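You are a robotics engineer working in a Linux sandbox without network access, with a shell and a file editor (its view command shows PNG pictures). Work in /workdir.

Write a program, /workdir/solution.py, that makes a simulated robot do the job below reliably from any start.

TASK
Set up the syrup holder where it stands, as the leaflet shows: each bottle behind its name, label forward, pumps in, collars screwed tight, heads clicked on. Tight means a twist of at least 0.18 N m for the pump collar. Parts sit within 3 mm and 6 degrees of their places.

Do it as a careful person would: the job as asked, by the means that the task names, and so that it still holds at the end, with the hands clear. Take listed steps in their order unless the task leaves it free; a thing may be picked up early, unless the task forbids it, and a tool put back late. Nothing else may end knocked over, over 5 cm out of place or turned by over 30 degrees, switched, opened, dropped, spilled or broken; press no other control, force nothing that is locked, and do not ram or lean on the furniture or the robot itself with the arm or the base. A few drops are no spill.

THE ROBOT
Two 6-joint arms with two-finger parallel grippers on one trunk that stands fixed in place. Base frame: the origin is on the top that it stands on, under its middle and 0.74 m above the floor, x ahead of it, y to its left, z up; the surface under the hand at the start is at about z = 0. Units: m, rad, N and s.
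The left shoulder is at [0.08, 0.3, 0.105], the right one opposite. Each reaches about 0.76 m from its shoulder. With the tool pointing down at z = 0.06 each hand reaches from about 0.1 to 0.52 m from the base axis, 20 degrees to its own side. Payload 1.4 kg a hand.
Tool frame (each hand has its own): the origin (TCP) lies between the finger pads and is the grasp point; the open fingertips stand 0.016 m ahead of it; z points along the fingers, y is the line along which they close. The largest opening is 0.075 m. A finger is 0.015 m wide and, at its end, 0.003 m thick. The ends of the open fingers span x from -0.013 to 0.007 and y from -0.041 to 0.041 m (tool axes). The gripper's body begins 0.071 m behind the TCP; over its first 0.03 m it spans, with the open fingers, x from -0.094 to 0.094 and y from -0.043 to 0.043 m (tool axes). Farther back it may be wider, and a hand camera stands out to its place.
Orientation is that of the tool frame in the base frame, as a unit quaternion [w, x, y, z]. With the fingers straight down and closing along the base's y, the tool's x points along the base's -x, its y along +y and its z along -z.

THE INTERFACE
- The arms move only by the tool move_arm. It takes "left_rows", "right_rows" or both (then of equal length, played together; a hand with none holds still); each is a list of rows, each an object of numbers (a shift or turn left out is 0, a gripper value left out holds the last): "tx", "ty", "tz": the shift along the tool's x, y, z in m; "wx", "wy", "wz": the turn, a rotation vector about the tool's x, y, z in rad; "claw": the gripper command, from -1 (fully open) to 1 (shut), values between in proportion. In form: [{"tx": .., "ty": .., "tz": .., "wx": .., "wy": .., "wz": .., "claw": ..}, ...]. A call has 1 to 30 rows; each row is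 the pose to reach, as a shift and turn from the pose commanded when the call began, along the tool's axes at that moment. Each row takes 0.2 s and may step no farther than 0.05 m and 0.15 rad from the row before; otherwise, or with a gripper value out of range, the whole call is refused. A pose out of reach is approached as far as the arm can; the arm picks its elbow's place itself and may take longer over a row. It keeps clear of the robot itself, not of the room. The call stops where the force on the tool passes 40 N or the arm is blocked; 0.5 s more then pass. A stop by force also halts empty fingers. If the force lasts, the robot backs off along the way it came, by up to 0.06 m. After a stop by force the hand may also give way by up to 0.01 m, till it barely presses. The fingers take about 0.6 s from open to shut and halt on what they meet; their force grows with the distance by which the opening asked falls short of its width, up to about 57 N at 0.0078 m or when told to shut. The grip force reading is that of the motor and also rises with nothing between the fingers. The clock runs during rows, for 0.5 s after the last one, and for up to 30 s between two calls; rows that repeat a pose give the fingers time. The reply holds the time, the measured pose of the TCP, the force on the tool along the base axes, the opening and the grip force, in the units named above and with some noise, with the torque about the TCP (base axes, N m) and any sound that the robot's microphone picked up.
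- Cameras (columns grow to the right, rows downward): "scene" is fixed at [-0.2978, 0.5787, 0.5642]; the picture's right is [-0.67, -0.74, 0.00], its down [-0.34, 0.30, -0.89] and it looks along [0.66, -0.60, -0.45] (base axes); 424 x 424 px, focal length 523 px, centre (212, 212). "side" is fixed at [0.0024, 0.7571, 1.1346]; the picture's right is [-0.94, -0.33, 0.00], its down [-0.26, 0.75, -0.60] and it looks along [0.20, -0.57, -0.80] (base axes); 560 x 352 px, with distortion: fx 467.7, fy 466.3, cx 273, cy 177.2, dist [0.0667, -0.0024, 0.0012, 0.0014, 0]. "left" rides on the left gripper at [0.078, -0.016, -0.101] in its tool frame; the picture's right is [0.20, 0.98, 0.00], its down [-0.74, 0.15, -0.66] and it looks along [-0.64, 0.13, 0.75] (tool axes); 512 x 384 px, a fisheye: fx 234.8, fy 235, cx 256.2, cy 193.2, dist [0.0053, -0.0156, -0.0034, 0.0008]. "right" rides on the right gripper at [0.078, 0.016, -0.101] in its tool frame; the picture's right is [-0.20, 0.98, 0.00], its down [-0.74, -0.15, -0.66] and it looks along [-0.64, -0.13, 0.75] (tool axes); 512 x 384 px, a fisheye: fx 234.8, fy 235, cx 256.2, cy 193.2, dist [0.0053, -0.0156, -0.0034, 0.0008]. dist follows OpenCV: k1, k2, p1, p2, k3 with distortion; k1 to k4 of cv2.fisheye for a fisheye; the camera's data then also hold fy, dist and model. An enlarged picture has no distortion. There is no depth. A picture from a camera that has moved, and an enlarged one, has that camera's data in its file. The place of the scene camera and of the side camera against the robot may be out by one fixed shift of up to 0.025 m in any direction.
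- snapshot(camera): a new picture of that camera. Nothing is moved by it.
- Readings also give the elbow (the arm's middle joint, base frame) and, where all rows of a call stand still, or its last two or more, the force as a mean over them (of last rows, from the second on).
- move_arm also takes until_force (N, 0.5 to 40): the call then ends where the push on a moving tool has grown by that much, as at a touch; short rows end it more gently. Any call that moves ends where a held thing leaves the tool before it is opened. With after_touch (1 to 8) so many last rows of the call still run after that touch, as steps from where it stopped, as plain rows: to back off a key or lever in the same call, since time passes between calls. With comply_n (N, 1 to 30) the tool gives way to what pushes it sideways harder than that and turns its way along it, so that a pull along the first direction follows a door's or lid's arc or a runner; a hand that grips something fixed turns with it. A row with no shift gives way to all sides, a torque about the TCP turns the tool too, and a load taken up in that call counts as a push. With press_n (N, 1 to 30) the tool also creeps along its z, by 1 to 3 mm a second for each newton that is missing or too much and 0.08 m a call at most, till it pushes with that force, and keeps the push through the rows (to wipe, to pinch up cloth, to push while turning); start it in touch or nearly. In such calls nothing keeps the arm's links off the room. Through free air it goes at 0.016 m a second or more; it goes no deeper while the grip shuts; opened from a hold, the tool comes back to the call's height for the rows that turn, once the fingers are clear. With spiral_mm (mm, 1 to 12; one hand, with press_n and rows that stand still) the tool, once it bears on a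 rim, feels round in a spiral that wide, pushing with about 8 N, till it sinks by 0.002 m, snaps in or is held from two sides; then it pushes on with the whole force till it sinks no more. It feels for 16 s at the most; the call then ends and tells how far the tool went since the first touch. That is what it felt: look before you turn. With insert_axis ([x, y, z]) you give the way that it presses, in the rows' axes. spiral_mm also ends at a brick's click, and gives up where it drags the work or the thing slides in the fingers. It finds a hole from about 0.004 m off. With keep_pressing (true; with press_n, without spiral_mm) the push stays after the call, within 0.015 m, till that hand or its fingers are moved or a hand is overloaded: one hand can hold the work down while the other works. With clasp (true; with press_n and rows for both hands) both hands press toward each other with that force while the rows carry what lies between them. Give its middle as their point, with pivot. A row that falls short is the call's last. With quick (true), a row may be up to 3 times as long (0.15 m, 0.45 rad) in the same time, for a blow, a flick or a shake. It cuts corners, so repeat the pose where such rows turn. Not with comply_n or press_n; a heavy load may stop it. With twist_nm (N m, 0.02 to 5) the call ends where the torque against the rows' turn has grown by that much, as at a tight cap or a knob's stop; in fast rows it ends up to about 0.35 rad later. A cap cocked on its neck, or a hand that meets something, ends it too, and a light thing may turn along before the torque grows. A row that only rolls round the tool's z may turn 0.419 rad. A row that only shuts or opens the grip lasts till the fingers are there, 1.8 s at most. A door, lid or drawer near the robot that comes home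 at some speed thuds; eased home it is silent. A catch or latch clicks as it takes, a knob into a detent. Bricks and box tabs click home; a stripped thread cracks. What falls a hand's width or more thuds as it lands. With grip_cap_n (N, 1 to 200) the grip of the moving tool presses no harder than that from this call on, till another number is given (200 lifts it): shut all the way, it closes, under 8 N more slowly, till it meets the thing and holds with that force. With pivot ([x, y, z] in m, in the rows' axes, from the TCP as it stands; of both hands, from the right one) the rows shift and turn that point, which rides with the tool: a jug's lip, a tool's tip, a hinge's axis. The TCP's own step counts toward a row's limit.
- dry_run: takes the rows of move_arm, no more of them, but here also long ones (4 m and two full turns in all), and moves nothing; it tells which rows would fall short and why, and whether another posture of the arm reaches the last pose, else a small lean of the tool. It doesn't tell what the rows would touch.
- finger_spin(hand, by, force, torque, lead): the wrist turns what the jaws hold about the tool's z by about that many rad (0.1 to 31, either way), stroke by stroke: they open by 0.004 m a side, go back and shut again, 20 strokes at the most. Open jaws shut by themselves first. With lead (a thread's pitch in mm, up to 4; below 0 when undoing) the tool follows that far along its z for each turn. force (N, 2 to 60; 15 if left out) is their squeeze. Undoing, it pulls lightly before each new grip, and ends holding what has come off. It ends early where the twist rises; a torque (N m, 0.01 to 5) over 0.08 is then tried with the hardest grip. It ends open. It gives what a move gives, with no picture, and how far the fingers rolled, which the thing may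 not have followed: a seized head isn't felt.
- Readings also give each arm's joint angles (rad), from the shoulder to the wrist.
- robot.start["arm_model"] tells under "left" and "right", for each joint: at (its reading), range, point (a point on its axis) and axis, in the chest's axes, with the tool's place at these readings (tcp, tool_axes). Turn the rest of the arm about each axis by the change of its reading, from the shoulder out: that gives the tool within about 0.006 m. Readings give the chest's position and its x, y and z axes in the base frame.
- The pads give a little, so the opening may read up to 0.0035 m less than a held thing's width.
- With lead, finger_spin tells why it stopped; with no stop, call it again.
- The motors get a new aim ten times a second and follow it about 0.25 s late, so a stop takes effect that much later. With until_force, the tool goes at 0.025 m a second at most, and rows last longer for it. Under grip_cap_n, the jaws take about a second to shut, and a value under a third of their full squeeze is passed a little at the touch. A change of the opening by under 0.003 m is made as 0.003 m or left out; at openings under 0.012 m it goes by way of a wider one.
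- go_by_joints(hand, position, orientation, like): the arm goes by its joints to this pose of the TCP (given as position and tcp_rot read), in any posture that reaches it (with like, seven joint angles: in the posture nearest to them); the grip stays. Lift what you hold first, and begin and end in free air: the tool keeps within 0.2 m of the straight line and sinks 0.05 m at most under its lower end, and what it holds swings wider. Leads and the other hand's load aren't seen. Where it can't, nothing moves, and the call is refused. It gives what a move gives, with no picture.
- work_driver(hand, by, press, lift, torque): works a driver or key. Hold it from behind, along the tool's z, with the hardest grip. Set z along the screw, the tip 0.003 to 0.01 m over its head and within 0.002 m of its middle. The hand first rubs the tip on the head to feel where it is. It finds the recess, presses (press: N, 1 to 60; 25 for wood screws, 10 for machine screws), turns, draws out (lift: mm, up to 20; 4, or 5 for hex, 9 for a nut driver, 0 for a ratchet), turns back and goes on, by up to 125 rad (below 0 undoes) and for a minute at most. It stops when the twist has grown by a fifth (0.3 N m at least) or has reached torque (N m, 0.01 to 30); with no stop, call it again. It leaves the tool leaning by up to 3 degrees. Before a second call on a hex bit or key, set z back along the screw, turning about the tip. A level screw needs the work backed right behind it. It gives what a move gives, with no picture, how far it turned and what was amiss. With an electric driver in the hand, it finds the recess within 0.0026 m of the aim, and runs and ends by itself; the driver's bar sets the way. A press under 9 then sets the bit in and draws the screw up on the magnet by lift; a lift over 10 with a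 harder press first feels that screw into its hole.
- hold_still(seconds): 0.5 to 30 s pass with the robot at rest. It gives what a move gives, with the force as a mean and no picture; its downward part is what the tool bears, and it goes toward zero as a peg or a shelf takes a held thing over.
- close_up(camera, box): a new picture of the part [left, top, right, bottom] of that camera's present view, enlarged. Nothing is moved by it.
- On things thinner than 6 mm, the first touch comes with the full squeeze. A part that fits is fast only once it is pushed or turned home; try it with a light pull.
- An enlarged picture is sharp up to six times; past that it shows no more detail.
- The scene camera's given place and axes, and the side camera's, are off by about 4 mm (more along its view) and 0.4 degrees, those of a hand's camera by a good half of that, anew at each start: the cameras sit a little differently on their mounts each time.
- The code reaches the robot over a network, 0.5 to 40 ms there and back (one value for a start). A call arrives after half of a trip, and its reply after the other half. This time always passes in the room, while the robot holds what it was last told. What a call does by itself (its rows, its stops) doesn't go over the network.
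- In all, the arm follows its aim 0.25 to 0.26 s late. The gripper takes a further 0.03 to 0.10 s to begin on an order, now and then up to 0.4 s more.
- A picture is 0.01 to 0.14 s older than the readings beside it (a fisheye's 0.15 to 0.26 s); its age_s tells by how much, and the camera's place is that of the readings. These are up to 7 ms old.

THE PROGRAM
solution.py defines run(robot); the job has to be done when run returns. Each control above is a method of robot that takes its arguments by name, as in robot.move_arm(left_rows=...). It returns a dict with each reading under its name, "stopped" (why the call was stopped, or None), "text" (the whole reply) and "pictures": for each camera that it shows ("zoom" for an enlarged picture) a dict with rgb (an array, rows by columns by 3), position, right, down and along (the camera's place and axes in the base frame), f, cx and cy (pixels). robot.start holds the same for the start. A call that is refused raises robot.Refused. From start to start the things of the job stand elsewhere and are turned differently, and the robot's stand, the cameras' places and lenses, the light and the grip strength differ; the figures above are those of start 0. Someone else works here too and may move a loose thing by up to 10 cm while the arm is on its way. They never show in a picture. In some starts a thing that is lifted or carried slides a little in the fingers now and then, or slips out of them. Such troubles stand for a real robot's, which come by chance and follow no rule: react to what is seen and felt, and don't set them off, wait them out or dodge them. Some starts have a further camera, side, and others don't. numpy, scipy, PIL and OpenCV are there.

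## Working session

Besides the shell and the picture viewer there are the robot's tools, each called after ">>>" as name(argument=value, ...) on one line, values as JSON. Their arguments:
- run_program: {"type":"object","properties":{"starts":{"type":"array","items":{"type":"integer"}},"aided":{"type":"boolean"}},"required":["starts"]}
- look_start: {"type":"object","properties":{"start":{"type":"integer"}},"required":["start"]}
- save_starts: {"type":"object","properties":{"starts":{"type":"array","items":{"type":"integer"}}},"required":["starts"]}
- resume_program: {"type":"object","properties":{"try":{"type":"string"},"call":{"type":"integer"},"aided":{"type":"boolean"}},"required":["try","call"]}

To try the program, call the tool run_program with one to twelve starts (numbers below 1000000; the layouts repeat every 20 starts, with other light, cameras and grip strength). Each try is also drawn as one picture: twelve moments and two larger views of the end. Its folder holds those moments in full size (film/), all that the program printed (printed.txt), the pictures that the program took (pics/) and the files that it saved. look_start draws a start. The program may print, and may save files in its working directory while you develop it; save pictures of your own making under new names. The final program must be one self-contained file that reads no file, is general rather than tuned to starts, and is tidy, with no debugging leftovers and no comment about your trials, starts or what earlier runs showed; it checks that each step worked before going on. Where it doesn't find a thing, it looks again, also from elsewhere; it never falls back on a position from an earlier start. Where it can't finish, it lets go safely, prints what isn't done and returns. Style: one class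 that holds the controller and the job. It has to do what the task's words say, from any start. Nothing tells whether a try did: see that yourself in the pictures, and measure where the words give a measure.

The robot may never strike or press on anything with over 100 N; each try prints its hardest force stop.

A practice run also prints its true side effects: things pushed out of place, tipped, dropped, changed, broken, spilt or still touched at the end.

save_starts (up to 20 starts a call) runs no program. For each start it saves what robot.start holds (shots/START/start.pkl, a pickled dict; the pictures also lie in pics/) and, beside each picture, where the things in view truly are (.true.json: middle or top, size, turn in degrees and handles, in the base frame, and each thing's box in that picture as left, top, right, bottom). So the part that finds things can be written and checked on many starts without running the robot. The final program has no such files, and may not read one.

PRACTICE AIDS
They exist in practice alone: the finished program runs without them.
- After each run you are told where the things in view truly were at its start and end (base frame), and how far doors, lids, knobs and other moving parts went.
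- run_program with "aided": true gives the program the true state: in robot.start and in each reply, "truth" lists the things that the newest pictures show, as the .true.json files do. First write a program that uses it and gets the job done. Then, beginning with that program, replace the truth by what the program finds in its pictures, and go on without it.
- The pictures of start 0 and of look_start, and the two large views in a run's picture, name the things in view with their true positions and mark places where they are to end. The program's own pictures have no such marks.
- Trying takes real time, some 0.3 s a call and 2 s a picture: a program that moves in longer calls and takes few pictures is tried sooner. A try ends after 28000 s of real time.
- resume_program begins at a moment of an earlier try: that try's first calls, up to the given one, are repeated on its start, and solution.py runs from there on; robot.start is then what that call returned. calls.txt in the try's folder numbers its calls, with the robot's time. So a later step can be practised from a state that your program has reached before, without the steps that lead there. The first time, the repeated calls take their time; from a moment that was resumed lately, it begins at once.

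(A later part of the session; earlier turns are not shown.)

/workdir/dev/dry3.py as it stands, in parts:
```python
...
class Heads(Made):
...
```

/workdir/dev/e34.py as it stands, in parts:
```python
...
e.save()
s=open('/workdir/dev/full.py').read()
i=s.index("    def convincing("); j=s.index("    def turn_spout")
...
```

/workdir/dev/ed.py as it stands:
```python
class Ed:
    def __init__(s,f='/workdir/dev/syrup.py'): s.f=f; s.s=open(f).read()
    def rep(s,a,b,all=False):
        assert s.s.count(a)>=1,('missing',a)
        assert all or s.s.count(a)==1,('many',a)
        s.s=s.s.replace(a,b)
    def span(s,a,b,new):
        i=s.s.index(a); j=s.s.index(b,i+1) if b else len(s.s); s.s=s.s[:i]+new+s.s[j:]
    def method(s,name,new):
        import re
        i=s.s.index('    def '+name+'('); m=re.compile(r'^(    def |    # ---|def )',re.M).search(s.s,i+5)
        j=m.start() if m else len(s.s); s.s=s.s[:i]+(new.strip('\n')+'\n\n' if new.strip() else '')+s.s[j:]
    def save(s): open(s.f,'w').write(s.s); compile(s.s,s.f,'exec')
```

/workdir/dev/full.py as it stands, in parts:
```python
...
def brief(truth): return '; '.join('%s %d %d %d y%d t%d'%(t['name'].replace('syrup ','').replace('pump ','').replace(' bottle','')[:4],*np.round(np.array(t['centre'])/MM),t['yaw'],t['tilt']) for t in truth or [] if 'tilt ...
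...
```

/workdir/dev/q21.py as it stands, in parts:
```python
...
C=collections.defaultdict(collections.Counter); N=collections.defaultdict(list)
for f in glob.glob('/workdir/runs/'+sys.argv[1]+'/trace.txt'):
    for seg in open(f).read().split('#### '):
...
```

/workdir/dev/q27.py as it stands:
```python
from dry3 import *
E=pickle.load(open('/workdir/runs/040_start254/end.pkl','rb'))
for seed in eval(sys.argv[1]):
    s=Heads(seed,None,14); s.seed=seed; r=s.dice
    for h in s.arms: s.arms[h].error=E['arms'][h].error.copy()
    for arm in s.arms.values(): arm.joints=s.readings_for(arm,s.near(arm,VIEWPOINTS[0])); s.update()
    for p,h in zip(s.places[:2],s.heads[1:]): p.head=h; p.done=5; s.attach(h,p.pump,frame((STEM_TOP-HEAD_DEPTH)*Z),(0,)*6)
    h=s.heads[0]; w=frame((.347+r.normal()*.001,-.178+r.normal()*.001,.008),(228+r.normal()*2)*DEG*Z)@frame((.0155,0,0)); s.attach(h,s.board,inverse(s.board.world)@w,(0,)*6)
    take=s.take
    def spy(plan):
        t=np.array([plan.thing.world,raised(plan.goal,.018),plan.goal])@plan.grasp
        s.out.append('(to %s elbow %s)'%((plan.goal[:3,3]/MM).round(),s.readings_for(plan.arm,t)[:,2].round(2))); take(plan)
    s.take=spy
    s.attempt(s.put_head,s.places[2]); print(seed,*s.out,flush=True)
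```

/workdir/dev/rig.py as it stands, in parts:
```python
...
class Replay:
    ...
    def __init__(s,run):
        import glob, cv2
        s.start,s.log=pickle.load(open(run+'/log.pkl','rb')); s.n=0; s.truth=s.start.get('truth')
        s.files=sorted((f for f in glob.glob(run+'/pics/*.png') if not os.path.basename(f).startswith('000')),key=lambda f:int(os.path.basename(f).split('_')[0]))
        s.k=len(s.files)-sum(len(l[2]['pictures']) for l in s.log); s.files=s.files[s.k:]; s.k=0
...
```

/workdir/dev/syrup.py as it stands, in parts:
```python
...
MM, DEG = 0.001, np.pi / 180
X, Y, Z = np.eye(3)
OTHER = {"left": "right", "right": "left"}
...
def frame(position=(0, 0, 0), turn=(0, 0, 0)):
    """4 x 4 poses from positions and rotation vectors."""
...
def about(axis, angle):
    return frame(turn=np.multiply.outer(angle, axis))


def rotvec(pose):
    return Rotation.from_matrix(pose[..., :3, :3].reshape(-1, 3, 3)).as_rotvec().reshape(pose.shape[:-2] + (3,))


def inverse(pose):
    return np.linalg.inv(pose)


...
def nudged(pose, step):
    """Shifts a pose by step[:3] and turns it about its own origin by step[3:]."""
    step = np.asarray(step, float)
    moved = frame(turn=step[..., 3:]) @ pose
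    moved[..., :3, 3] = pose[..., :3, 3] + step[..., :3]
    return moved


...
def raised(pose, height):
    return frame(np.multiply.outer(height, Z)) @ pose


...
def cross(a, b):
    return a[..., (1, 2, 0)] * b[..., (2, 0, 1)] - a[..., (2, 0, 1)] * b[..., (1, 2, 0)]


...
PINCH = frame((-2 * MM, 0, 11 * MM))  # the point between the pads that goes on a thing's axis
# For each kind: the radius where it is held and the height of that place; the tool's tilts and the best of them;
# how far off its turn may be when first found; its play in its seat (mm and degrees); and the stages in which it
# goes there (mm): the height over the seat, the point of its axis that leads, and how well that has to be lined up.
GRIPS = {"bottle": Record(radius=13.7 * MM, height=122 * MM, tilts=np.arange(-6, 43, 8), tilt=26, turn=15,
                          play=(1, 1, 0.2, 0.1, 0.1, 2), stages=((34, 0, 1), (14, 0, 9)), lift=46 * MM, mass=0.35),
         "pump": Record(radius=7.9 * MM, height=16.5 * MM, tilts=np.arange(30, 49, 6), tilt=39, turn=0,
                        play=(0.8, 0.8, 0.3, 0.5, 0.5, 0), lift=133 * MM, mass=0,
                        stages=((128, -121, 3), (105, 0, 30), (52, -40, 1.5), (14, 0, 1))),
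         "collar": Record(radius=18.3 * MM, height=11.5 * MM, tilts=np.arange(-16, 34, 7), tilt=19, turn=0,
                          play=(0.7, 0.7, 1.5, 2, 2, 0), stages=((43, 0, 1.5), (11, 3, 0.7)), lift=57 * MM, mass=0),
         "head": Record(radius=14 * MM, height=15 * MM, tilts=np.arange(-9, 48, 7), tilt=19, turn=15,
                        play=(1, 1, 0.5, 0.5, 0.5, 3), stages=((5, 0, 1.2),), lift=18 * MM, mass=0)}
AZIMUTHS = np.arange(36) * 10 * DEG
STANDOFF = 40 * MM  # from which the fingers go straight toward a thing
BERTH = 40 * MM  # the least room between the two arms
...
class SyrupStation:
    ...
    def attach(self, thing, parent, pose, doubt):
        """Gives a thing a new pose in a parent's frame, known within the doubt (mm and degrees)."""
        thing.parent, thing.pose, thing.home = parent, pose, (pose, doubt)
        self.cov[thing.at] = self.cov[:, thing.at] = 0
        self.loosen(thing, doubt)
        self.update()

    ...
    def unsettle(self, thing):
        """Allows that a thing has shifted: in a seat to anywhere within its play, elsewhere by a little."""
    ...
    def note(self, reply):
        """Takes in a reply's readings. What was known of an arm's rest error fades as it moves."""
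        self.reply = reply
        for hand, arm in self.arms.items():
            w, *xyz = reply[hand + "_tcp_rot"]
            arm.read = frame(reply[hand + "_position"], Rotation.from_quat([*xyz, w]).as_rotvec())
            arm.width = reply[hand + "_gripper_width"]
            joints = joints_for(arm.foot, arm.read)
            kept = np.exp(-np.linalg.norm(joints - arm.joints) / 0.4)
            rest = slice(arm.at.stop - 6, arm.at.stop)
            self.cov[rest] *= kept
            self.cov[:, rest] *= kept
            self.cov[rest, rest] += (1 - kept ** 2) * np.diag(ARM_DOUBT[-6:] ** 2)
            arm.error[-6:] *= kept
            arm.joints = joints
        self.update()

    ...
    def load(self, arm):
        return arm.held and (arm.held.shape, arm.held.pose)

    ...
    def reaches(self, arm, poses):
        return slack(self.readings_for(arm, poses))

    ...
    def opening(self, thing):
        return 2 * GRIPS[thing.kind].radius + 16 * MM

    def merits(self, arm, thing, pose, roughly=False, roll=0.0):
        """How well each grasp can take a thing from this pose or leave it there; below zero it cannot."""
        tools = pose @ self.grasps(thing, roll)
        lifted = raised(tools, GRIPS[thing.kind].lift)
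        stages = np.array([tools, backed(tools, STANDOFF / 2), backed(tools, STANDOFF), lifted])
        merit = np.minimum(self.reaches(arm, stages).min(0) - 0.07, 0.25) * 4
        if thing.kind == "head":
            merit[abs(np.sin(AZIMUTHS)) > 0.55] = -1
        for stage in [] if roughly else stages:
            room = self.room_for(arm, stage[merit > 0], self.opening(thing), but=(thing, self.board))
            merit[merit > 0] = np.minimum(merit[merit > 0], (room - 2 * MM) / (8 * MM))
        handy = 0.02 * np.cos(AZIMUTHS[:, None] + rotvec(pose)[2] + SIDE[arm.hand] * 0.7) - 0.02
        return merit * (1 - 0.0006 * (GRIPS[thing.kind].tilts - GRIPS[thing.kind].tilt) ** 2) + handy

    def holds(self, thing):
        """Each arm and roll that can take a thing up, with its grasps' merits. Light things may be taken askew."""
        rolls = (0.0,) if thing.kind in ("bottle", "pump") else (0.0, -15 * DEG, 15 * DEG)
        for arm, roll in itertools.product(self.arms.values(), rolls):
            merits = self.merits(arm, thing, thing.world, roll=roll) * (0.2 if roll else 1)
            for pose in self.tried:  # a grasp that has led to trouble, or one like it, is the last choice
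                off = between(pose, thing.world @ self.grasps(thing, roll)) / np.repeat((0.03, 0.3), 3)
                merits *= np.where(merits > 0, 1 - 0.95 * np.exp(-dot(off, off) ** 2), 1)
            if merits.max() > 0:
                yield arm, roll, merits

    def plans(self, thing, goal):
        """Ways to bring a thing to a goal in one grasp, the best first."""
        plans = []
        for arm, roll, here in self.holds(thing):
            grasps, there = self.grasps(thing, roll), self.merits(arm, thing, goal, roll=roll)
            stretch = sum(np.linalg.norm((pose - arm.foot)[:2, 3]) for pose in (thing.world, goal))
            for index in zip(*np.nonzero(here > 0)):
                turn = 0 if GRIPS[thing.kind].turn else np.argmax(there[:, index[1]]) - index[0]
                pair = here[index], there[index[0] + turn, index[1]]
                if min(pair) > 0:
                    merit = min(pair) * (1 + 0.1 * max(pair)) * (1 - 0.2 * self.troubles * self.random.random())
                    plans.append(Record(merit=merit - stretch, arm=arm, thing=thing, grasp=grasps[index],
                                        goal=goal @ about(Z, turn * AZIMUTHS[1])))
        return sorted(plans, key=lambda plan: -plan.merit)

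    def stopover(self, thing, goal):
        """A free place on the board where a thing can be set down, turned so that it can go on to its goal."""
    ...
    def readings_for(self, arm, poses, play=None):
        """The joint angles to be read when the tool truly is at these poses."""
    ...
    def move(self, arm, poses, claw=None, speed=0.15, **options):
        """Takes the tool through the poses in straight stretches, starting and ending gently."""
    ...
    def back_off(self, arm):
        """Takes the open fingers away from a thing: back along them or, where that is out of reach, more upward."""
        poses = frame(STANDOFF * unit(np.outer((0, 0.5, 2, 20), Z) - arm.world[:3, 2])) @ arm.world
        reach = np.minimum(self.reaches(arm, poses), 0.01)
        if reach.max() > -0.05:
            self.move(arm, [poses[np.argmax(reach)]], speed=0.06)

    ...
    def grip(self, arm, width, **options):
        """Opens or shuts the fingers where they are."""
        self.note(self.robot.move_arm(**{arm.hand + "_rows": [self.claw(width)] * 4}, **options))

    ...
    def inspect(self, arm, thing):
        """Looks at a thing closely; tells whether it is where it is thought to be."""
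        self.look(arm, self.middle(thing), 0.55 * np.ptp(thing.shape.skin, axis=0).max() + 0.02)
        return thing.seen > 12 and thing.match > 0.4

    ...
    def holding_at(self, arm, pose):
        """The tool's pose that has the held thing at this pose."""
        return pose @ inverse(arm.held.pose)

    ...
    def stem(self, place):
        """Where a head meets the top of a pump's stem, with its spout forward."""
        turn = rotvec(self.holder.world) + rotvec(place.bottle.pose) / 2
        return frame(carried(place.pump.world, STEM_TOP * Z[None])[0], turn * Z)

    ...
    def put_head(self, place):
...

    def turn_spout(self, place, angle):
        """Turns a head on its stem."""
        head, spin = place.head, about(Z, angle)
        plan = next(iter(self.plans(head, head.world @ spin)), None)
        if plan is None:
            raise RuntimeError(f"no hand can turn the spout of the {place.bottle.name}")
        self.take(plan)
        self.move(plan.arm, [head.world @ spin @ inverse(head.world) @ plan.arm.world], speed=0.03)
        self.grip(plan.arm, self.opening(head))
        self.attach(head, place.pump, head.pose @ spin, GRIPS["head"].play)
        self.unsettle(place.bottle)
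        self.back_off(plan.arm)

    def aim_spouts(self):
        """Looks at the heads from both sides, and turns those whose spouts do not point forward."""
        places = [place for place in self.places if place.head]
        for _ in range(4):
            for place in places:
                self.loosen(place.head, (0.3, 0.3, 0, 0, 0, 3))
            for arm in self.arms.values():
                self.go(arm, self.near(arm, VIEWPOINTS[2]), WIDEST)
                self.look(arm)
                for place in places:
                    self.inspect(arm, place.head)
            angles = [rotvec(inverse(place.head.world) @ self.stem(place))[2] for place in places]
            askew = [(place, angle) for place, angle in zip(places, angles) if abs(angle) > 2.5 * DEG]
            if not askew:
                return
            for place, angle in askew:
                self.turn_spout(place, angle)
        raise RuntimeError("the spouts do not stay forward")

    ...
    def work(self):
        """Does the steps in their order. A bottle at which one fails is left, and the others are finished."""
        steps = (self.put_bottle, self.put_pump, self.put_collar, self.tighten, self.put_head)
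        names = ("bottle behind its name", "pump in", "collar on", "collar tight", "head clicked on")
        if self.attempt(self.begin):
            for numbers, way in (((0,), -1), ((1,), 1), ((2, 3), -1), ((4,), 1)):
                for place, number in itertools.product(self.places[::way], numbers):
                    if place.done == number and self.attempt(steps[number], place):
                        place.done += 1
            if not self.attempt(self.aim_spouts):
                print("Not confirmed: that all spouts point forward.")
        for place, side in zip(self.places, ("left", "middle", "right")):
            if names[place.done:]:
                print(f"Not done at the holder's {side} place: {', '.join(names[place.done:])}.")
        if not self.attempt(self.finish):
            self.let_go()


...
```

```bash
cd /workdir/dev; export OMP_NUM_THREADS=1 OPENBLAS_NUM_THREADS=1; pkill -f dry3.py; cat > q28.py <<'EOF'
from dry3 import *
s=Heads(0,None,9); s.seed=0
take=s.take
def spy(plan):
    t=np.array([plan.thing.world,raised(plan.goal,.018),plan.goal])@plan.grasp
    print(plan.merit,(plan.goal[:3,3]/MM).round(),s.readings_for(plan.arm,t).round(2),s.reaches(plan.arm,t)); take(plan)
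s.take=spy
try: s.put_head(s.places[0])
except RuntimeError:
    traceback.print_exc(); a=s.arms['right']; print(a.joints, fmt(a.held.world)); g=s.holding_at(a,raised(s.stem(s.places[0]),.018)); print(s.readings_for(a,g),s.reaches(a,g))
EOF
python q28.py 2>&1 | tail -32
```

```text
Traceback (most recent call last):
  File "/workdir/dev/q28.py", line 8, in <module>
    try: s.put_head(s.places[0])
         ~~~~~~~~~~^^^^^^^^^^^^^
  File "/workdir/dev/syrup.py", line 1461, in put_head
    for _ in self.offers(arm, seat):
             ~~~~~~~~~~~^^^^^^^^^^^
  File "/workdir/dev/syrup.py", line 1235, in offers
    ready = self.lower(arm, goal, *stages[-1]) if ready and tries % 3 else self.bring(arm, goal, stages)
                                                                           ~~~~~~~~~~^^^^^^^^^^^^^^^^^^^
  File "/workdir/dev/syrup.py", line 1223, in bring
    self.go(arm, self.holding_at(arm, raised(goal(), GRIPS[arm.held.kind].lift)))
    ~~~~~~~^^^^^^^^^^^^^^^^^^^^^^^^^^^^^^^^^^^^^^^^^^^^^^^^^^^^^^^^^^^^^^^^^^^^^^
  File "/workdir/dev/syrup.py", line 1124, in go
    if path is not None and self.travel(arm, path, claw):
                            ~~~~~~~~~~~^^^^^^^^^^^^^^^^^
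  File "/workdir/dev/syrup.py", line 1091, in travel
    if not self.move(arm, poses, claw):
           ~~~~~~~~~^^^^^^^^^^^^^^^^^^
  File "/workdir/dev/dry3.py", line 24, in move
    return SyrupStation.move(s,arm,poses,claw,speed,**k)
           ~~~~~~~~~~~~~~~~~^^^^^^^^^^^^^^^^^^^^^^^^^^^^
  File "/workdir/dev/syrup.py", line 1061, in move
    raise RuntimeError(f"the {arm.hand} hand cannot reach so far")
RuntimeError: the right hand cannot reach so far
-0.5399535114617705 [215. 125. 187.] [[ 0.61  0.11  1.85  1.27 -0.57 -1.28]
 [ 1.22  0.4   0.69  1.52  0.17  0.87]
 [ 1.22  0.36  0.83  1.42  0.17  0.87]] [0.5061 0.2589 0.356 ]
[ 0.6043  0.0814  1.7944  1.3567 -0.5714 -1.276 ] (229.7 -123.0 28.4 | 12.0 6.8 90.8)
[1.2976 0.7622 0.0322 1.9946 0.3703 0.8788] -0.2185517610489658
```

```bash
cd /workdir/dev; export OMP_NUM_THREADS=1 OPENBLAS_NUM_THREADS=1; cat > q29.py <<'EOF'
from rig import *
import glob,re
for run in sorted(glob.glob('/workdir/runs/03[2-7]_*')+glob.glob('/workdir/runs/040_*')):
    try: start,log=pickle.load(open(run+'/log.pkl','rb')); tr=open(run+'/trace.txt').read()
    except Exception as e: continue
    for n,(name,k,r) in enumerate(log,1):
        for h in OTHER:
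            rows=k.get(h+'_rows')
            if rows and len(rows)==4 and rows[0]=={'claw':1.0} and n+2<len(log):
                w,*xyz=r[h+'_tcp_rot']; R=Rotation.from_quat([*xyz,w]).as_matrix(); roll=np.degrees(np.arcsin(R[2,1]))
                if abs(roll)>8 and r[h+'_position'][2]<.08:
                    m=re.search(r'look %d .*'%(n+2),tr); t=log[n+1][2].get('truth') or []
                    p=np.array(r[h+'_position']); t=[x for x in t if 'tilt' in x and ('head' in x['name'] or 'collar' in x['name'])]
                    x=min(t,key=lambda x:np.linalg.norm(np.array(x['centre'])-p-(0,0,.01))) if t else None
                    nxt=re.findall(r'look \d+ %s Z.*held.*'%h[0],tr[m.end():])[:1] if m else ''
                    print(run[-12:],n,'roll %.0f tilt %.0f w %.1f'%(roll,np.degrees(np.arccos(-R[2,2])),r[h+'_gripper_width']/MM),'TRUE tilt',x and x['tilt'],re.sub(r'\s+',' ',m.group(0))[9:] if m else '', '>>',re.sub(r'.*Z ','',nxt[0]) if nxt else '')
EOF
python q29.py | cut -c1-230
```

```text
032_start143 625 roll -15 tilt 34 w 27.0 TRUE tilt 4 r Z ok hea 32:0.97 held(355.3 -153.9 24.9 | -6.7 -2.7 92.1) >> ok hea 31:0.97 held(274.8 -66.1 206.7 | 0.9 -1.8 0.9)
032_start149 716 roll -18 tilt 18 w 27.2 TRUE tilt 4 r Z ok hea 48:0.96 held(303.0 -140.9 25.5 | -9.9 1.5 -92.6) >> ok hea 39:1.00 held(294.7 -146.1 29.6 | -0.2 0.7 -42.1)
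032_start149 740 roll -18 tilt 18 w 27.5 TRUE tilt 1 r Z ok hea 26:0.96 held(293.2 -147.0 23.6 | -6.0 -3.5 -43.4) >> ok hea 26:1.00 held(294.6 -148.5 28.6 | 0.8 2.3 -1.8)
032_start149 765 roll 14 tilt 45 w 26.9 TRUE tilt 2 l Z ok hea 30:0.97 held(296.3 -147.0 24.1 | -1.4 -4.5 -3.5) >> ok hea 30:0.97 held(202.8 113.7 204.4 | -0.1 1.7 -1.4)
032_start160 677 roll -12 tilt 43 w 27.1 TRUE tilt 2 r Z ok car 16:0.31 hea 30:0.93 held(343.2 -73.1 22.1 | -4.6 -1.5 89.8) >> ok hea 30:0.97 held(265.5 19.5 202.7 | -0.1 -1.5 -0.9)
032_start161 675 roll -17 tilt 37 w 27.0 TRUE tilt 1 r Z ok hea 33:0.97 held(340.9 -119.1 21.6 | -4.9 -1.3 90.0) >> ok hea 34:0.91 held(262.0 -29.6 202.0 | -0.4 -1.6 -0.8)
032_start162 602 roll -15 tilt 36 w 27.2 TRUE tilt 3 r Z ok hea 30:0.97 held(348.1 -156.6 24.8 | -6.6 -3.4 92.2) >> ok hea 33:0.97 held(268.1 4.8 204.8 | 0.3 -1.1 2.5)
032_start173 671 roll -17 tilt 32 w 27.3 TRUE tilt 5 r Z ok hea 39:0.97 held(341.9 -165.4 25.8 | -7.4 -4.7 90.5) >> ok hea 39:0.95 held(267.2 -76.3 206.2 | 0.1 -0.3 0.3)
032_start174 602 roll -20 tilt 46 w 27.0 TRUE tilt 1 r Z ok hea 32:0.57 held(322.0 -152.3 22.1 | -4.9 -2.1 80.1) >> ok hea 31:0.87 held(253.4 -15.4 205.1 | 0.8 -1.6 8.3)
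032_start174 657 roll 18 tilt 41 w 27.0 TRUE tilt 0 r Z ok hea 45:0.87 held(320.2 -165.4 25.0 | -4.1 -4.6 -33.1) >> ok hea 42:0.98 held(249.5 -76.9 205.7 | -1.3 2.7 -0.9)
032_start175 649 roll -15 tilt 37 w 27.0 TRUE tilt 3 r Z ok hea 30:0.97 held(341.9 -159.3 24.1 | -5.6 -2.6 92.1) >> ok hea 31:0.94 held(263.0 -74.9 204.2 | 0.0 -2.5 1.3)
032_start179 631 roll -17 tilt 30 w 27.4 TRUE tilt 1 r Z ok hea 38:0.95 held(336.4 -166.6 24.1 | -5.4 -2.6 90.5) >> ok hea 38:0.95 held(261.1 -73.6 203.1 | 0.8 -1.0 0.7)
035_start165 740 roll -14 tilt 41 w 27.0 TRUE tilt 2 r Z ok hea 45:0.89 held(362.7 -145.5 20.1 | -6.4 -2.2 107.7) >> ok hea 48:0.94 held(362.6 -160.2 26.4 | 0.2 -1.9 19.4)
035_start168 725 roll -12 tilt 36 w 27.1 TRUE tilt 0 r Z ok hea 34:0.97 held(349.9 -169.9 24.8 | -5.7 -1.8 90.3) >> ok hea 35:0.94 held(270.4 -77.6 204.8 | 0.4 -2.2 -0.3)
035_start203 665 roll -15 tilt 35 w 26.8 TRUE tilt 2 r Z ok hea 32:0.97 held(360.4 -146.7 23.5 | -5.8 -2.3 93.1) >> ok hea 32:0.94 held(275.8 -58.1 204.1 | 0.4 -1.8 2.4)
035_start205 857 roll -13 tilt 40 w 27.2 TRUE tilt 1 r Z ok hea 47:0.85 held(365.0 -142.8 22.5 | -6.0 -3.7 110.7) >> ok hea 47:0.89 held(360.2 -157.2 27.4 | 0.9 -2.6 19.0)
035_start206 692 roll -12 tilt 43 w 27.2 TRUE tilt 4 r Z ok hea 30:0.93 held(355.3 -152.9 22.2 | -6.3 0.8 64.2) >> ok hea 30:0.93 held(260.6 -75.7 205.9 | 0.1 -0.7 -0.0)
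035_start209 553 roll 13 tilt 18 w 36.8 TRUE tilt 6 l Z ok col 68:0.78 held(156.3 237.0 51.4 | 8.4 -7.1 70.5) >> ok col 68:0.90 held(198.3 118.4 199.3 | 2.7 1.2 -33.6)
035_start209 638 roll -18 tilt 18 w 27.3 TRUE tilt 0 r Z ok hea 49:0.86 held(307.2 -137.0 26.0 | -11.4 3.0 -92.4) >> ok hea 49:0.88 held(297.2 -141.4 28.5 | 0.6 1.0 -50.8)
035_start209 662 roll -18 tilt 19 w 27.3 TRUE tilt 1 r Z ok hea 34:0.88 held(296.4 -140.6 25.2 | -9.7 -3.5 -52.7) >> ok hea 32:0.97 held(296.5 -141.8 31.1 | 2.6 4.2 -10.2)
035_start209 691 roll 14 tilt 45 w 27.0 TRUE tilt 7 l Z ok hea 31:0.97 held(297.3 -135.4 21.7 | -2.5 -8.0 -10.3) >> ok hea 31:1.00 held(203.0 119.4 202.9 | -1.0 0.9 -0.0)
035_start211 627 roll -14 tilt 36 w 27.3 TRUE tilt 1 r Z ok hea 33:0.97 held(352.3 -153.8 24.5 | -5.8 -2.2 92.2) >> ok hea 32:0.97 held(269.4 -65.3 204.7 | 0.6 -2.0 2.7)
035_start212 662 roll -20 tilt 31 w 27.2 TRUE tilt 1 r Z ok hea 39:0.95 held(336.2 -169.2 25.4 | -5.3 -1.8 89.6) >> ok hea 40:0.95 held(260.8 -74.0 206.2 | 0.5 -1.5 -0.8)
035_start213 604 roll -18 tilt 32 w 27.3 TRUE tilt 1 r Z ok hea 39:0.97 held(346.5 -159.5 25.9 | -4.5 -2.2 91.7) >> ok hea 39:0.92 held(268.7 -67.1 203.2 | 0.1 -1.7 1.8)
035_start216 697 roll -17 tilt 33 w 27.7 TRUE tilt 2 r Z ok hea 38:0.97 held(340.5 -167.2 26.0 | -6.5 -2.5 91.3) >> ok hea 39:0.95 held(261.4 -75.1 206.4 | 0.6 -1.8 0.8)
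035_start217 765 roll -12 tilt 37 w 27.1 TRUE tilt 2 r Z ok hea 31:0.97 held(355.3 -156.9 25.1 | -4.7 -1.9 93.3) >> ok hea 32:0.97 held(273.1 -72.5 203.1 | -0.7 -1.5 1.5)
036_start220 596 roll -12 tilt 42 w 27.0 TRUE tilt 1 r Z ok hea 31:0.94 held(345.8 -66.7 23.9 | -3.9 -1.6 91.4) >> ok hea 31:0.94 held(267.9 24.2 203.4 | -0.4 -0.8 -0.4)
036_start221 857 roll -17 tilt 37 w 26.9 TRUE tilt 4 r Z ok hea 32:0.94 held(345.0 -113.5 23.2 | -6.7 -2.8 91.7) >> ok hea 32:0.97 held(261.6 -21.4 208.2 | 1.2 -0.7 0.9)
036_start222 630 roll -17 tilt 42 w 27.0 TRUE tilt 2 r Z ok hea 32:1.00 held(349.2 -154.7 19.1 | -5.1 -0.6 90.8) >> ok hea 32:1.00 held(267.7 8.7 204.9 | -1.4 -0.6 2.7)
036_start225 637 roll -18 tilt 52 w 27.0 TRUE tilt 14 r Z ok hea 25:0.96 held(205.5 -176.1 24.3 | 1.3 13.6 4.4) >> ok hea 23:0.91 held(268.3 -9.0 204.4 | -2.8 0.1 -5.6)
036_start225 667 roll -14 tilt 41 w 27.0 TRUE tilt 2 r Z ok hea 49:0.84 held(355.1 -167.7 23.4 | -7.3 -2.5 105.0) >> ok hea 49:0.90 held(352.7 -179.8 27.0 | 1.5 -2.5 24.0)
036_start225 692 roll -17 tilt 42 w 27.0 TRUE tilt 2 r Z ok hea 30:0.70 held(353.5 -183.6 24.8 | -6.8 12.7 24.0) >> ok hea 35:0.57 held(266.7 -87.6 204.6 | -0.3 -1.8 -3.2)
036_start227 678 roll -18 tilt 31 w 27.6 TRUE tilt 1 r Z ok hea 40:1.00 held(338.9 -168.6 23.1 | -5.6 -2.7 90.8) >> ok hea 39:0.95 held(262.7 -76.6 206.8 | -0.1 -1.8 0.0)
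036_start228 675 roll -13 tilt 37 w 27.1 TRUE tilt 2 r Z ok hea 34:0.97 held(345.1 -179.7 21.0 | -6.3 -1.3 88.3) >> ok hea 34:0.91 held(270.1 -84.3 204.7 | 0.0 -1.7 -2.0)
036_start229 616 roll -18 tilt 18 w 27.1 TRUE tilt 1 r Z ok hea 48:0.88 held(306.5 -139.2 23.5 | -10.7 2.8 -92.6) >> ok hea 48:0.85 held(295.3 -141.9 28.3 | 1.0 1.0 -50.5)
036_start229 640 roll -16 tilt 22 w 27.3 TRUE tilt 1 r Z ok hea 25:0.92 held(294.6 -144.2 26.4 | -6.3 -5.3 -50.3) >> ok hea 25:1.00 held(252.8 -88.8 29.3 | 2.0 -2.6 -160.0)
036_start230 658 roll -17 tilt 38 w 27.0 TRUE tilt 4 r Z ok hea 35:0.94 held(339.4 -113.8 24.8 | -7.1 -3.0 91.7) >> ok hea 32:0.97 held(259.0 -24.2 204.7 | 0.3 -1.9 0.4)
036_start234 611 roll -20 tilt 33 w 27.3 TRUE tilt 0 r Z ok hea 40:0.95 held(327.3 -166.1 23.0 | -4.8 -2.1 91.4) >> ok hea 40:0.93 held(247.8 1.1 207.4 | 0.8 -1.9 1.3)
036_start234 665 roll 18 tilt 42 w 26.8 TRUE tilt 2 r Z ok hea 44:0.95 held(321.0 -163.0 24.1 | -3.2 -5.3 -32.4) >> ok hea 43:0.98 held(249.8 -72.8 205.7 | -1.0 2.3 -0.1)
036_start235 691 roll -16 tilt 38 w 27.2 TRUE tilt 0 r Z ok hea 32:0.97 held(340.3 -163.4 26.1 | -4.9 -1.3 91.8) >> ok hea 34:0.91 held(260.2 -76.3 203.5 | -0.0 -2.2 1.0)
040_start249 528 roll 15 tilt 15 w 37.7 TRUE tilt 1 l Z ok col 74:0.69 held(156.5 237.7 63.4 | 1.1 -8.3 13.1) >> ok col 72:0.82 held(199.7 210.1 66.6 | -1.2 3.5 41.2)
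040_start249 634 roll -18 tilt 18 w 27.4 TRUE tilt 0 r Z ok hea 48:0.90 held(310.3 -131.3 23.9 | -11.1 2.5 -91.0) >> ok hea 48:0.90 held(298.2 -135.1 27.3 | 2.0 1.5 -48.7)
040_start249 657 roll -18 tilt 18 w 27.2 TRUE tilt 3 r Z ok hea 32:0.91 held(299.2 -136.6 25.5 | -8.6 -2.9 -50.0) >> ok hea 20:1.00 held(303.1 -137.7 31.1 | 1.0 1.9 -0.5)
040_start254 575 roll -20 tilt 33 w 27.2 TRUE tilt 4 r Z ok hea 38:0.97 held(329.5 -164.1 27.2 | -7.0 -4.3 91.4) >> ok hea 37:0.95 held(248.9 3.2 205.4 | -0.4 -1.1 1.6)
040_start254 605 roll 11 tilt 29 w 27.0 TRUE tilt 2 r Z ok hea 45:0.89 held(186.0 -168.3 25.0 | 3.4 5.9 177.7) >> ok hea 44:0.91 held(322.4 -159.6 27.4 | -0.9 1.9 29.7)
```

```bash
cd /workdir/dev; export OMP_NUM_THREADS=1 OPENBLAS_NUM_THREADS=1; cat > e40.py <<'EOF'
from ed import Ed
e=Ed()
e.method('hold','''
    def hold(self, arm, thing, doubt):
        """Puts a thing into a hand's frame, squared up by the flat pads; taken askew, it mostly stays so."""
        place = frame(GRIPS[thing.kind].height * Z)
        pinch = inverse(arm.world) @ thing.world @ place
        askew = abs(pinch[1, 2]) > 8 * DEG
        pinch = nudged(pinch, np.r_[-pinch[1, 3] * Y, cross(Y, pinch[:3, 2]) * pinch[1, 2] * (not askew)])
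        self.attach(thing, arm, pinch @ inverse(place), np.hypot(doubt, askew * np.array([0, 0, 0, 4, 0, 4])))
''')
e.save()
EOF
python e40.py; awk 'length>120' syrup.py; (python dry3.py "range(0,4)" "[9]"; python dry3.py "range(0,4)" "[14]") > /tmp/d0.txt 2>&1 & (python dry3.py "range(4,8)" "[9]"; python q27.py "range(0,3)") > /tmp/d1.txt 2>&1 & sleep 570; cat /tmp/d0.txt /tmp/d1.txt | cut -c1-500
```

```text
0 L9 128s | hea:r47/30 | hea:l20/5 hea:l-19/33 noroute noroute | hea:l17/30 hea:r29/40
1 L9 114s | hea:r47/30 | hea:l20/5 hea:l-19/33 noroute | hea:l-2/30 hea:r29/40
2 L9 96s | hea:r47/30 | hea:l-30/19 noroute noroute | hea:l17/30 hea:r29/40
3 L9 131s | hea:r37/30 | hea:l20/5 hea:l-19/33 noroute noroute | hea:l7/30 hea:r29/40
0 L14 79s | hea:r9/47 | hea:r-30/5 hea:l-30/33 | hea:r0/40
```

```bash
sleep 120; cat /tmp/d0.txt | tail -n +6 | cut -c1-500; echo; cat /tmp/d1.txt | cut -c1-900; ps aux | grep -c 'dry3\|q27'
```

```text
1 L14 88s | hea:r9/47 | hea:r-30/5 hea:l-30/33 | hea:r0/40
2 L14 67s | hea:r9/47 | hea:r0/40 | hea:r0/12 hea:r29/33

dumped /tmp/g4.pkl at call 42
4 L9 667s | hea:r47/30 | hea:l29/5 noroute noroute noroute noroute [the left hand found no free way.] | hea:l29/5 noroute noroute noroute noroute [the left hand found no free way.] | hea:l29/5 noroute noroute noroute noroute [the left hand found no free way.] | hea:l29/5 noroute noroute noroute noroute [the left hand found no free way.] | hea:l29/5 noroute noroute noroute noroute [the left hand found no free way.] | hea:l29/5 noroute noroute noroute noroute [the left hand found no free way.] GAVEUP | hea:l-20/19 hea:r29/40 [Not done at the holder's middle place: head clicked on.]
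3
```

```bash
cd /workdir/dev; export OMP_NUM_THREADS=1 OPENBLAS_NUM_THREADS=1; pkill -f dry3.py; pkill -f q27.py; cp syrup.py vers/syrup_041.py; cat > e41.py <<'EOF'
from ed import Ed
e=Ed()
e.span('''# For each kind: the radius''','''AZIMUTHS = ''','''# For each kind: the radius where it is held and the height of that place; the tool's tilts and the best of them;
# how far off its turn may be when first found; what arriving turned is worth; its play in its seat (mm and degrees);
# and the stages in which it goes there (mm): the height over the seat, the point of its axis that leads,
# and how well that has to be lined up.
GRIPS = {"bottle": Record(radius=13.7 * MM, height=122 * MM, tilts=np.arange(-6, 43, 8), tilt=26, turn=15, turned=0,
                          play=(1, 1, 0.2, 0.1, 0.1, 2), stages=((34, 0, 1), (14, 0, 9)), lift=46 * MM, mass=0.35),
         "pump": Record(radius=7.9 * MM, height=16.5 * MM, tilts=np.arange(30, 49, 6), tilt=39, turn=0, turned=1,
                        play=(0.8, 0.8, 0.3, 0.5, 0.5, 0), lift=133 * MM, mass=0,
                        stages=((128, -121, 3), (105, 0, 30), (52, -40, 1.5), (14, 0, 1))),
         "collar": Record(radius=18.3 * MM, height=11.5 * MM, tilts=np.arange(-16, 34, 7), tilt=19, turn=0, turned=1,
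                          play=(0.7, 0.7, 1.5, 2, 2, 0), stages=((43, 0, 1.5), (11, 3, 0.7)), lift=57 * MM, mass=0),
         "head": Record(radius=14 * MM, height=15 * MM, tilts=np.arange(-9, 48, 7), tilt=19, turn=15, turned=0.4,
                        play=(1, 1, 0.5, 0.5, 0.5, 3), stages=((5, 0, 1.2),), lift=18 * MM, mass=0)}
''')
e.rep('''        if thing.kind == "head":
            merit[abs(np.sin(AZIMUTHS)) > 0.55] = -1
''','')
e.rep('''            merits = self.merits(arm, thing, thing.world, roll=roll) * (0.2 if roll else 1)
''','''            merits = self.merits(arm, thing, thing.world, roll=roll) * (0.2 if roll else 1)
            if thing.kind == "head":  # the fingers keep off its spout
                merits[abs(np.sin(AZIMUTHS)) > 0.55] = -1
''')
e.method('plans','''
    def plans(self, thing, goal):
        """Ways to bring a thing to a goal in one grasp, the best first."""
        plans, worth = [], GRIPS[thing.kind].turned ** np.r_[0, 1.25 - 0.25 * np.cos(AZIMUTHS[1:])]
        for arm, roll, here in self.holds(thing):
            grasps, there = self.grasps(thing, roll), self.merits(arm, thing, goal, roll=roll)
            stretch = sum(np.linalg.norm((pose - arm.foot)[:2, 3]) for pose in (thing.world, goal))
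            for azimuth, tilt in zip(*np.nonzero(here > 0)):
                pair = here[azimuth, tilt], np.roll(there[:, tilt], -azimuth)
                merits = np.minimum(*pair) * (1 + 0.1 * np.maximum(*pair)) * worth
                if merits.max() > 0:
                    merit = merits.max() * (1 - 0.2 * self.troubles * self.random.random())
                    plans.append(Record(merit=merit - stretch, arm=arm, thing=thing, grasp=grasps[azimuth, tilt],
                                        goal=goal @ about(Z, AZIMUTHS[merits.argmax()])))
        return sorted(plans, key=lambda plan: -plan.merit)
''')
e.method('turn_spout','''
    def spout_angle(self, place):
        """The turn that would bring a head's spout to the front."""
        return rotvec(inverse(place.head.world) @ self.stem(place))[2]

    def swivel(self, head, angle):
        """The best way to turn a head on its stem by this angle, or by as much of it as one grasp allows."""
        plans, turns = [], np.sign(angle) * np.arange(1, min(abs(angle) / AZIMUTHS[1], 9) + 1)
        for arm, roll, here in self.holds(head):
            free = self.merits(arm, head, head.world, roll=roll)
            kept = np.minimum.accumulate([here, *(np.roll(free, -int(turn), 0) for turn in turns)])[1:]
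            merits = kept * (abs(turns) / len(turns))[:, None, None] ** 2
            k, azimuth, tilt = np.unravel_index(merits.argmax(), merits.shape)
            turn = np.sign(angle) * min(abs(angle), (k + 1) * AZIMUTHS[1])
            if merits.max() > 0:
                plans.append(Record(merit=merits.max(), arm=arm, thing=head, turn=turn,
                                    goal=head.world @ about(Z, turn), grasp=self.grasps(head, roll)[azimuth, tilt]))
        if not plans:
            raise RuntimeError("no hand can turn the head")
        return max(plans, key=lambda plan: plan.merit)

    def turn_spout(self, place):
        head, plan = place.head, self.swivel(place.head, self.spout_angle(place))
        self.take(plan)
        start, turns = plan.arm.world, np.linspace(0, plan.turn, int(abs(plan.turn) / 0.17) + 2)[1:]
        self.move(plan.arm, head.world @ about(Z, turns) @ inverse(head.world) @ start, speed=0.03 + 0.006 * len(turns))
        turn = rotvec(plan.arm.world @ inverse(start)) * Z
        self.grip(plan.arm, self.opening(head))
        self.attach(head, place.pump, head.pose @ frame(turn=turn), GRIPS["head"].play)
        self.unsettle(place.bottle)
        self.back_off(plan.arm)
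        self.inspect(plan.arm, head)

    def turn_head(self, place):
        """Brings a head round that could only be put on turned away."""
        for _ in range(5):
            if abs(self.spout_angle(place)) < 10 * DEG:
                return
            self.turn_spout(place)
        raise RuntimeError(f"the head of the {place.bottle.name} does not come round")
''')
e.rep('''            angles = [rotvec(inverse(place.head.world) @ self.stem(place))[2] for place in places]
            askew = [(place, angle) for place, angle in zip(places, angles) if abs(angle) > 2.5 * DEG]
            if not askew:
                return
            for place, angle in askew:
                self.turn_spout(place, angle)
''','''            askew = [place for place in places if abs(self.spout_angle(place)) > 2.5 * DEG]
            if not askew:
                return
            for place in askew:
                self.turn_spout(place)
''')
e.rep('''        steps = (self.put_bottle, self.put_pump, self.put_collar, self.tighten, self.put_head)
        names = ("bottle behind its name", "pump in", "collar on", "collar tight", "head clicked on")
''','''        steps = (self.put_bottle, self.put_pump, self.put_collar, self.tighten, self.put_head, self.turn_head)
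        names = ("bottle behind its name", "pump in", "collar on", "collar tight", "head clicked on", "spout forward")
''')
e.rep('''((2, 3), -1), ((4,), 1)):''','''((2, 3), -1), ((4, 5), 1)):''')
e.save()
f=Ed('/workdir/dev/full.py')
f.method('turn_spout','''
    def turn_spout(s,place):
        s.notes+=('%d:spout %.1f'%(s.robot.n,s.spout_angle(place)/DEG),); print(s.notes[-1]); super().turn_spout(place)
        if s.robot.truth: print('  truth',brief(s.robot.truth))
''')
f.save()
EOF
python e41.py; awk 'length>120' syrup.py; (python dry3.py "range(0,8)" "[9]") > /tmp/d0.txt 2>&1 & (python dry3.py "range(0,20)" "list(range(20))") > /tmp/d1.txt 2>&1 & sleep 500; cat /tmp/d0.txt /tmp/d1.txt | cut -c1-500
```

```text
0 L9 68s | hea:r59/33 hea:r37/30 | hea:r89/33 hea:l-20/40 hea:l-20/40 | hea:r102/42 hea:l-39/33 hea:l-57/30
1 L9 75s | hea:r70/33 hea:r49/33 hea:l-30/40 | hea:r89/33 hea:l-20/40 hea:l-30/40 | hea:r102/42 hea:l-40/33 hea:l-57/30
2 L9 59s | hea:r59/33 hea:r37/30 | hea:r89/33 hea:l-19/40 hea:l-30/33 | hea:r102/42 hea:l-39/33 hea:l-57/30
3 L9 62s | hea:r59/33 hea:r37/30 | hea:r80/33 hea:l-20/40 hea:l-30/40 | hea:r102/42 hea:l-39/33 hea:l-57/30
4 L9 58s | hea:r59/40 hea:r50/33 hea:l-30/40 | hea:r80/33 hea:l-20/40 hea:l-30/40 | hea:r102/42 hea:l-39/33 hea:l-57/30
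5 L9 53s | hea:r59/40 hea:l-51/36 | hea:r80/33 hea:l-19/40 hea:l-30/33 | hea:r102/42 hea:l-40/33 hea:l-57/30
6 L9 57s | hea:r59/40 hea:r49/33 hea:l-30/40 | hea:r100/33 hea:l-20/40 hea:l-30/40 | hea:r98/36 hea:l-40/33 hea:r51/36
7 L9 57s | hea:r70/33 hea:r49/33 hea:l-30/40 | hea:r89/33 hea:l-19/40 hea:l-30/40 | hea:r102/42 hea:l-40/33 hea:r57/30
0 L0 64s | hea:l-10/40 | hea:r29/40 | hea:r40/26 hea:r29/33 noroute
1 L1 59s | hea:r19/47 | hea:r20/40 | hea:r29/26 hea:r29/33
2 L2 49s | hea:r20/40 | hea:r80/33 hea:l-19/33 | hea:r0/40
3 L3 37s | hea:r49/33 hea:r29/40 | hea:r20/33 | hea:r0/40
4 L4 37s | hea:r20/40 | hea:r20/33 | hea:r9/47
5 L5 51s | hea:r20/40 | hea:r49/33 hea:r20/40 hea:l-30/40 | hea:r12/42 hea:r29/40
6 L6 47s | hea:r59/33 hea:r29/40 | hea:r49/33 hea:r29/40 | hea:r8/36
7 L7 42s | hea:r20/40 | hea:r20/40 | hea:r0/47
8 L8 39s | hea:r49/33 hea:r29/40 | hea:r69/33 hea:l-20/40 | hea:r0/40
9 L9 53s | hea:r59/33 hea:r37/30 | hea:r100/33 hea:l-19/33 hea:l-30/33 | hea:r98/36 hea:l-39/26 hea:l-57/30
```

```bash
cd /workdir; ls; ls dev dev/vers | head -120; cat /tmp/d1.txt | tail -40; ps aux | grep dry | head
```

```text
dev
mont.py
pics
runs
shots
solution.py
start0
dev:
__pycache__
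a1.py
a2.py
a3.py
a4.py
b_35.pkl
c6.pkl
c_35.pkl
cal5.pkl
cal5b.pkl
dry.py
dry2.py
dry3.py
e1.py
e2.py
e3.py
e30.py
e31.py
e32.py
e33.py
e34.py
e37.py
e38.py
e39.py
e40.py
e41.py
ed.py
full.py
h_35.pkl
hx.py
kin.py
lab.py
lab2.py
lab3.py
mk.py
mp.py
mp2.py
mp3.py
ov.py
p1.py
p_35.pkl
pv.py
q1.py
q10.py
q11.py
q12.py
q13.py
q14.py
q15.py
q16.py
q17.py
q18.py
q19.py
q2.py
q20.py
q21.py
q22.py
q23.py
q24.py
q25.py
q26.py
q27.py
q28.py
q29.py
q3.py
q4.py
q5.py
q6.py
q7.py
q8.py
q9.py
r1.py
r2.py
r3.py
r4.py
r5.py
r6.py
r7.py
re21.py
rig.py
s_20.pkl
s_21.pkl
s_26.pkl
s_29.pkl
s_34.pkl
s_35.pkl
sv.py
syrup.py
syrup_v1.py
t.py
t1.py
t10.py
t11.py
t2.py
t3.py
t4.py
t5.py
t6.py
t7.py
t8.py
t9.py
t_35.pkl
tr.sh
tt.py
v1.py
v2.py
v3.py
v4.py
v5.py
v6.py
v6b.py
v7.py
v8.py
vers
views8.pkl
vis.py

dev/vers:
syrup_027.py
0 L0 64s | hea:l-10/40 | hea:r29/40 | hea:r40/26 hea:r29/33 noroute
1 L1 59s | hea:r19/47 | hea:r20/40 | hea:r29/26 hea:r29/33
2 L2 49s | hea:r20/40 | hea:r80/33 hea:l-19/33 | hea:r0/40
3 L3 37s | hea:r49/33 hea:r29/40 | hea:r20/33 | hea:r0/40
4 L4 37s | hea:r20/40 | hea:r20/33 | hea:r9/47
5 L5 51s | hea:r20/40 | hea:r49/33 hea:r20/40 hea:l-30/40 | hea:r12/42 hea:r29/40
6 L6 47s | hea:r59/33 hea:r29/40 | hea:r49/33 hea:r29/40 | hea:r8/36
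7 L7 42s | hea:r20/40 | hea:r20/40 | hea:r0/47
8 L8 39s | hea:r49/33 hea:r29/40 | hea:r69/33 hea:l-20/40 | hea:r0/40
9 L9 53s | hea:r59/33 hea:r37/30 | hea:r100/33 hea:l-19/33 hea:l-30/33 | hea:r98/36 hea:l-39/26 hea:l-57/30
10 L10 39s | hea:r19/47 | hea:r29/33 | hea:r50/26 hea:r20/40
agent    11232  0.0  0.0   4320  2660 ?        S    06:32   0:00 grep dry
```

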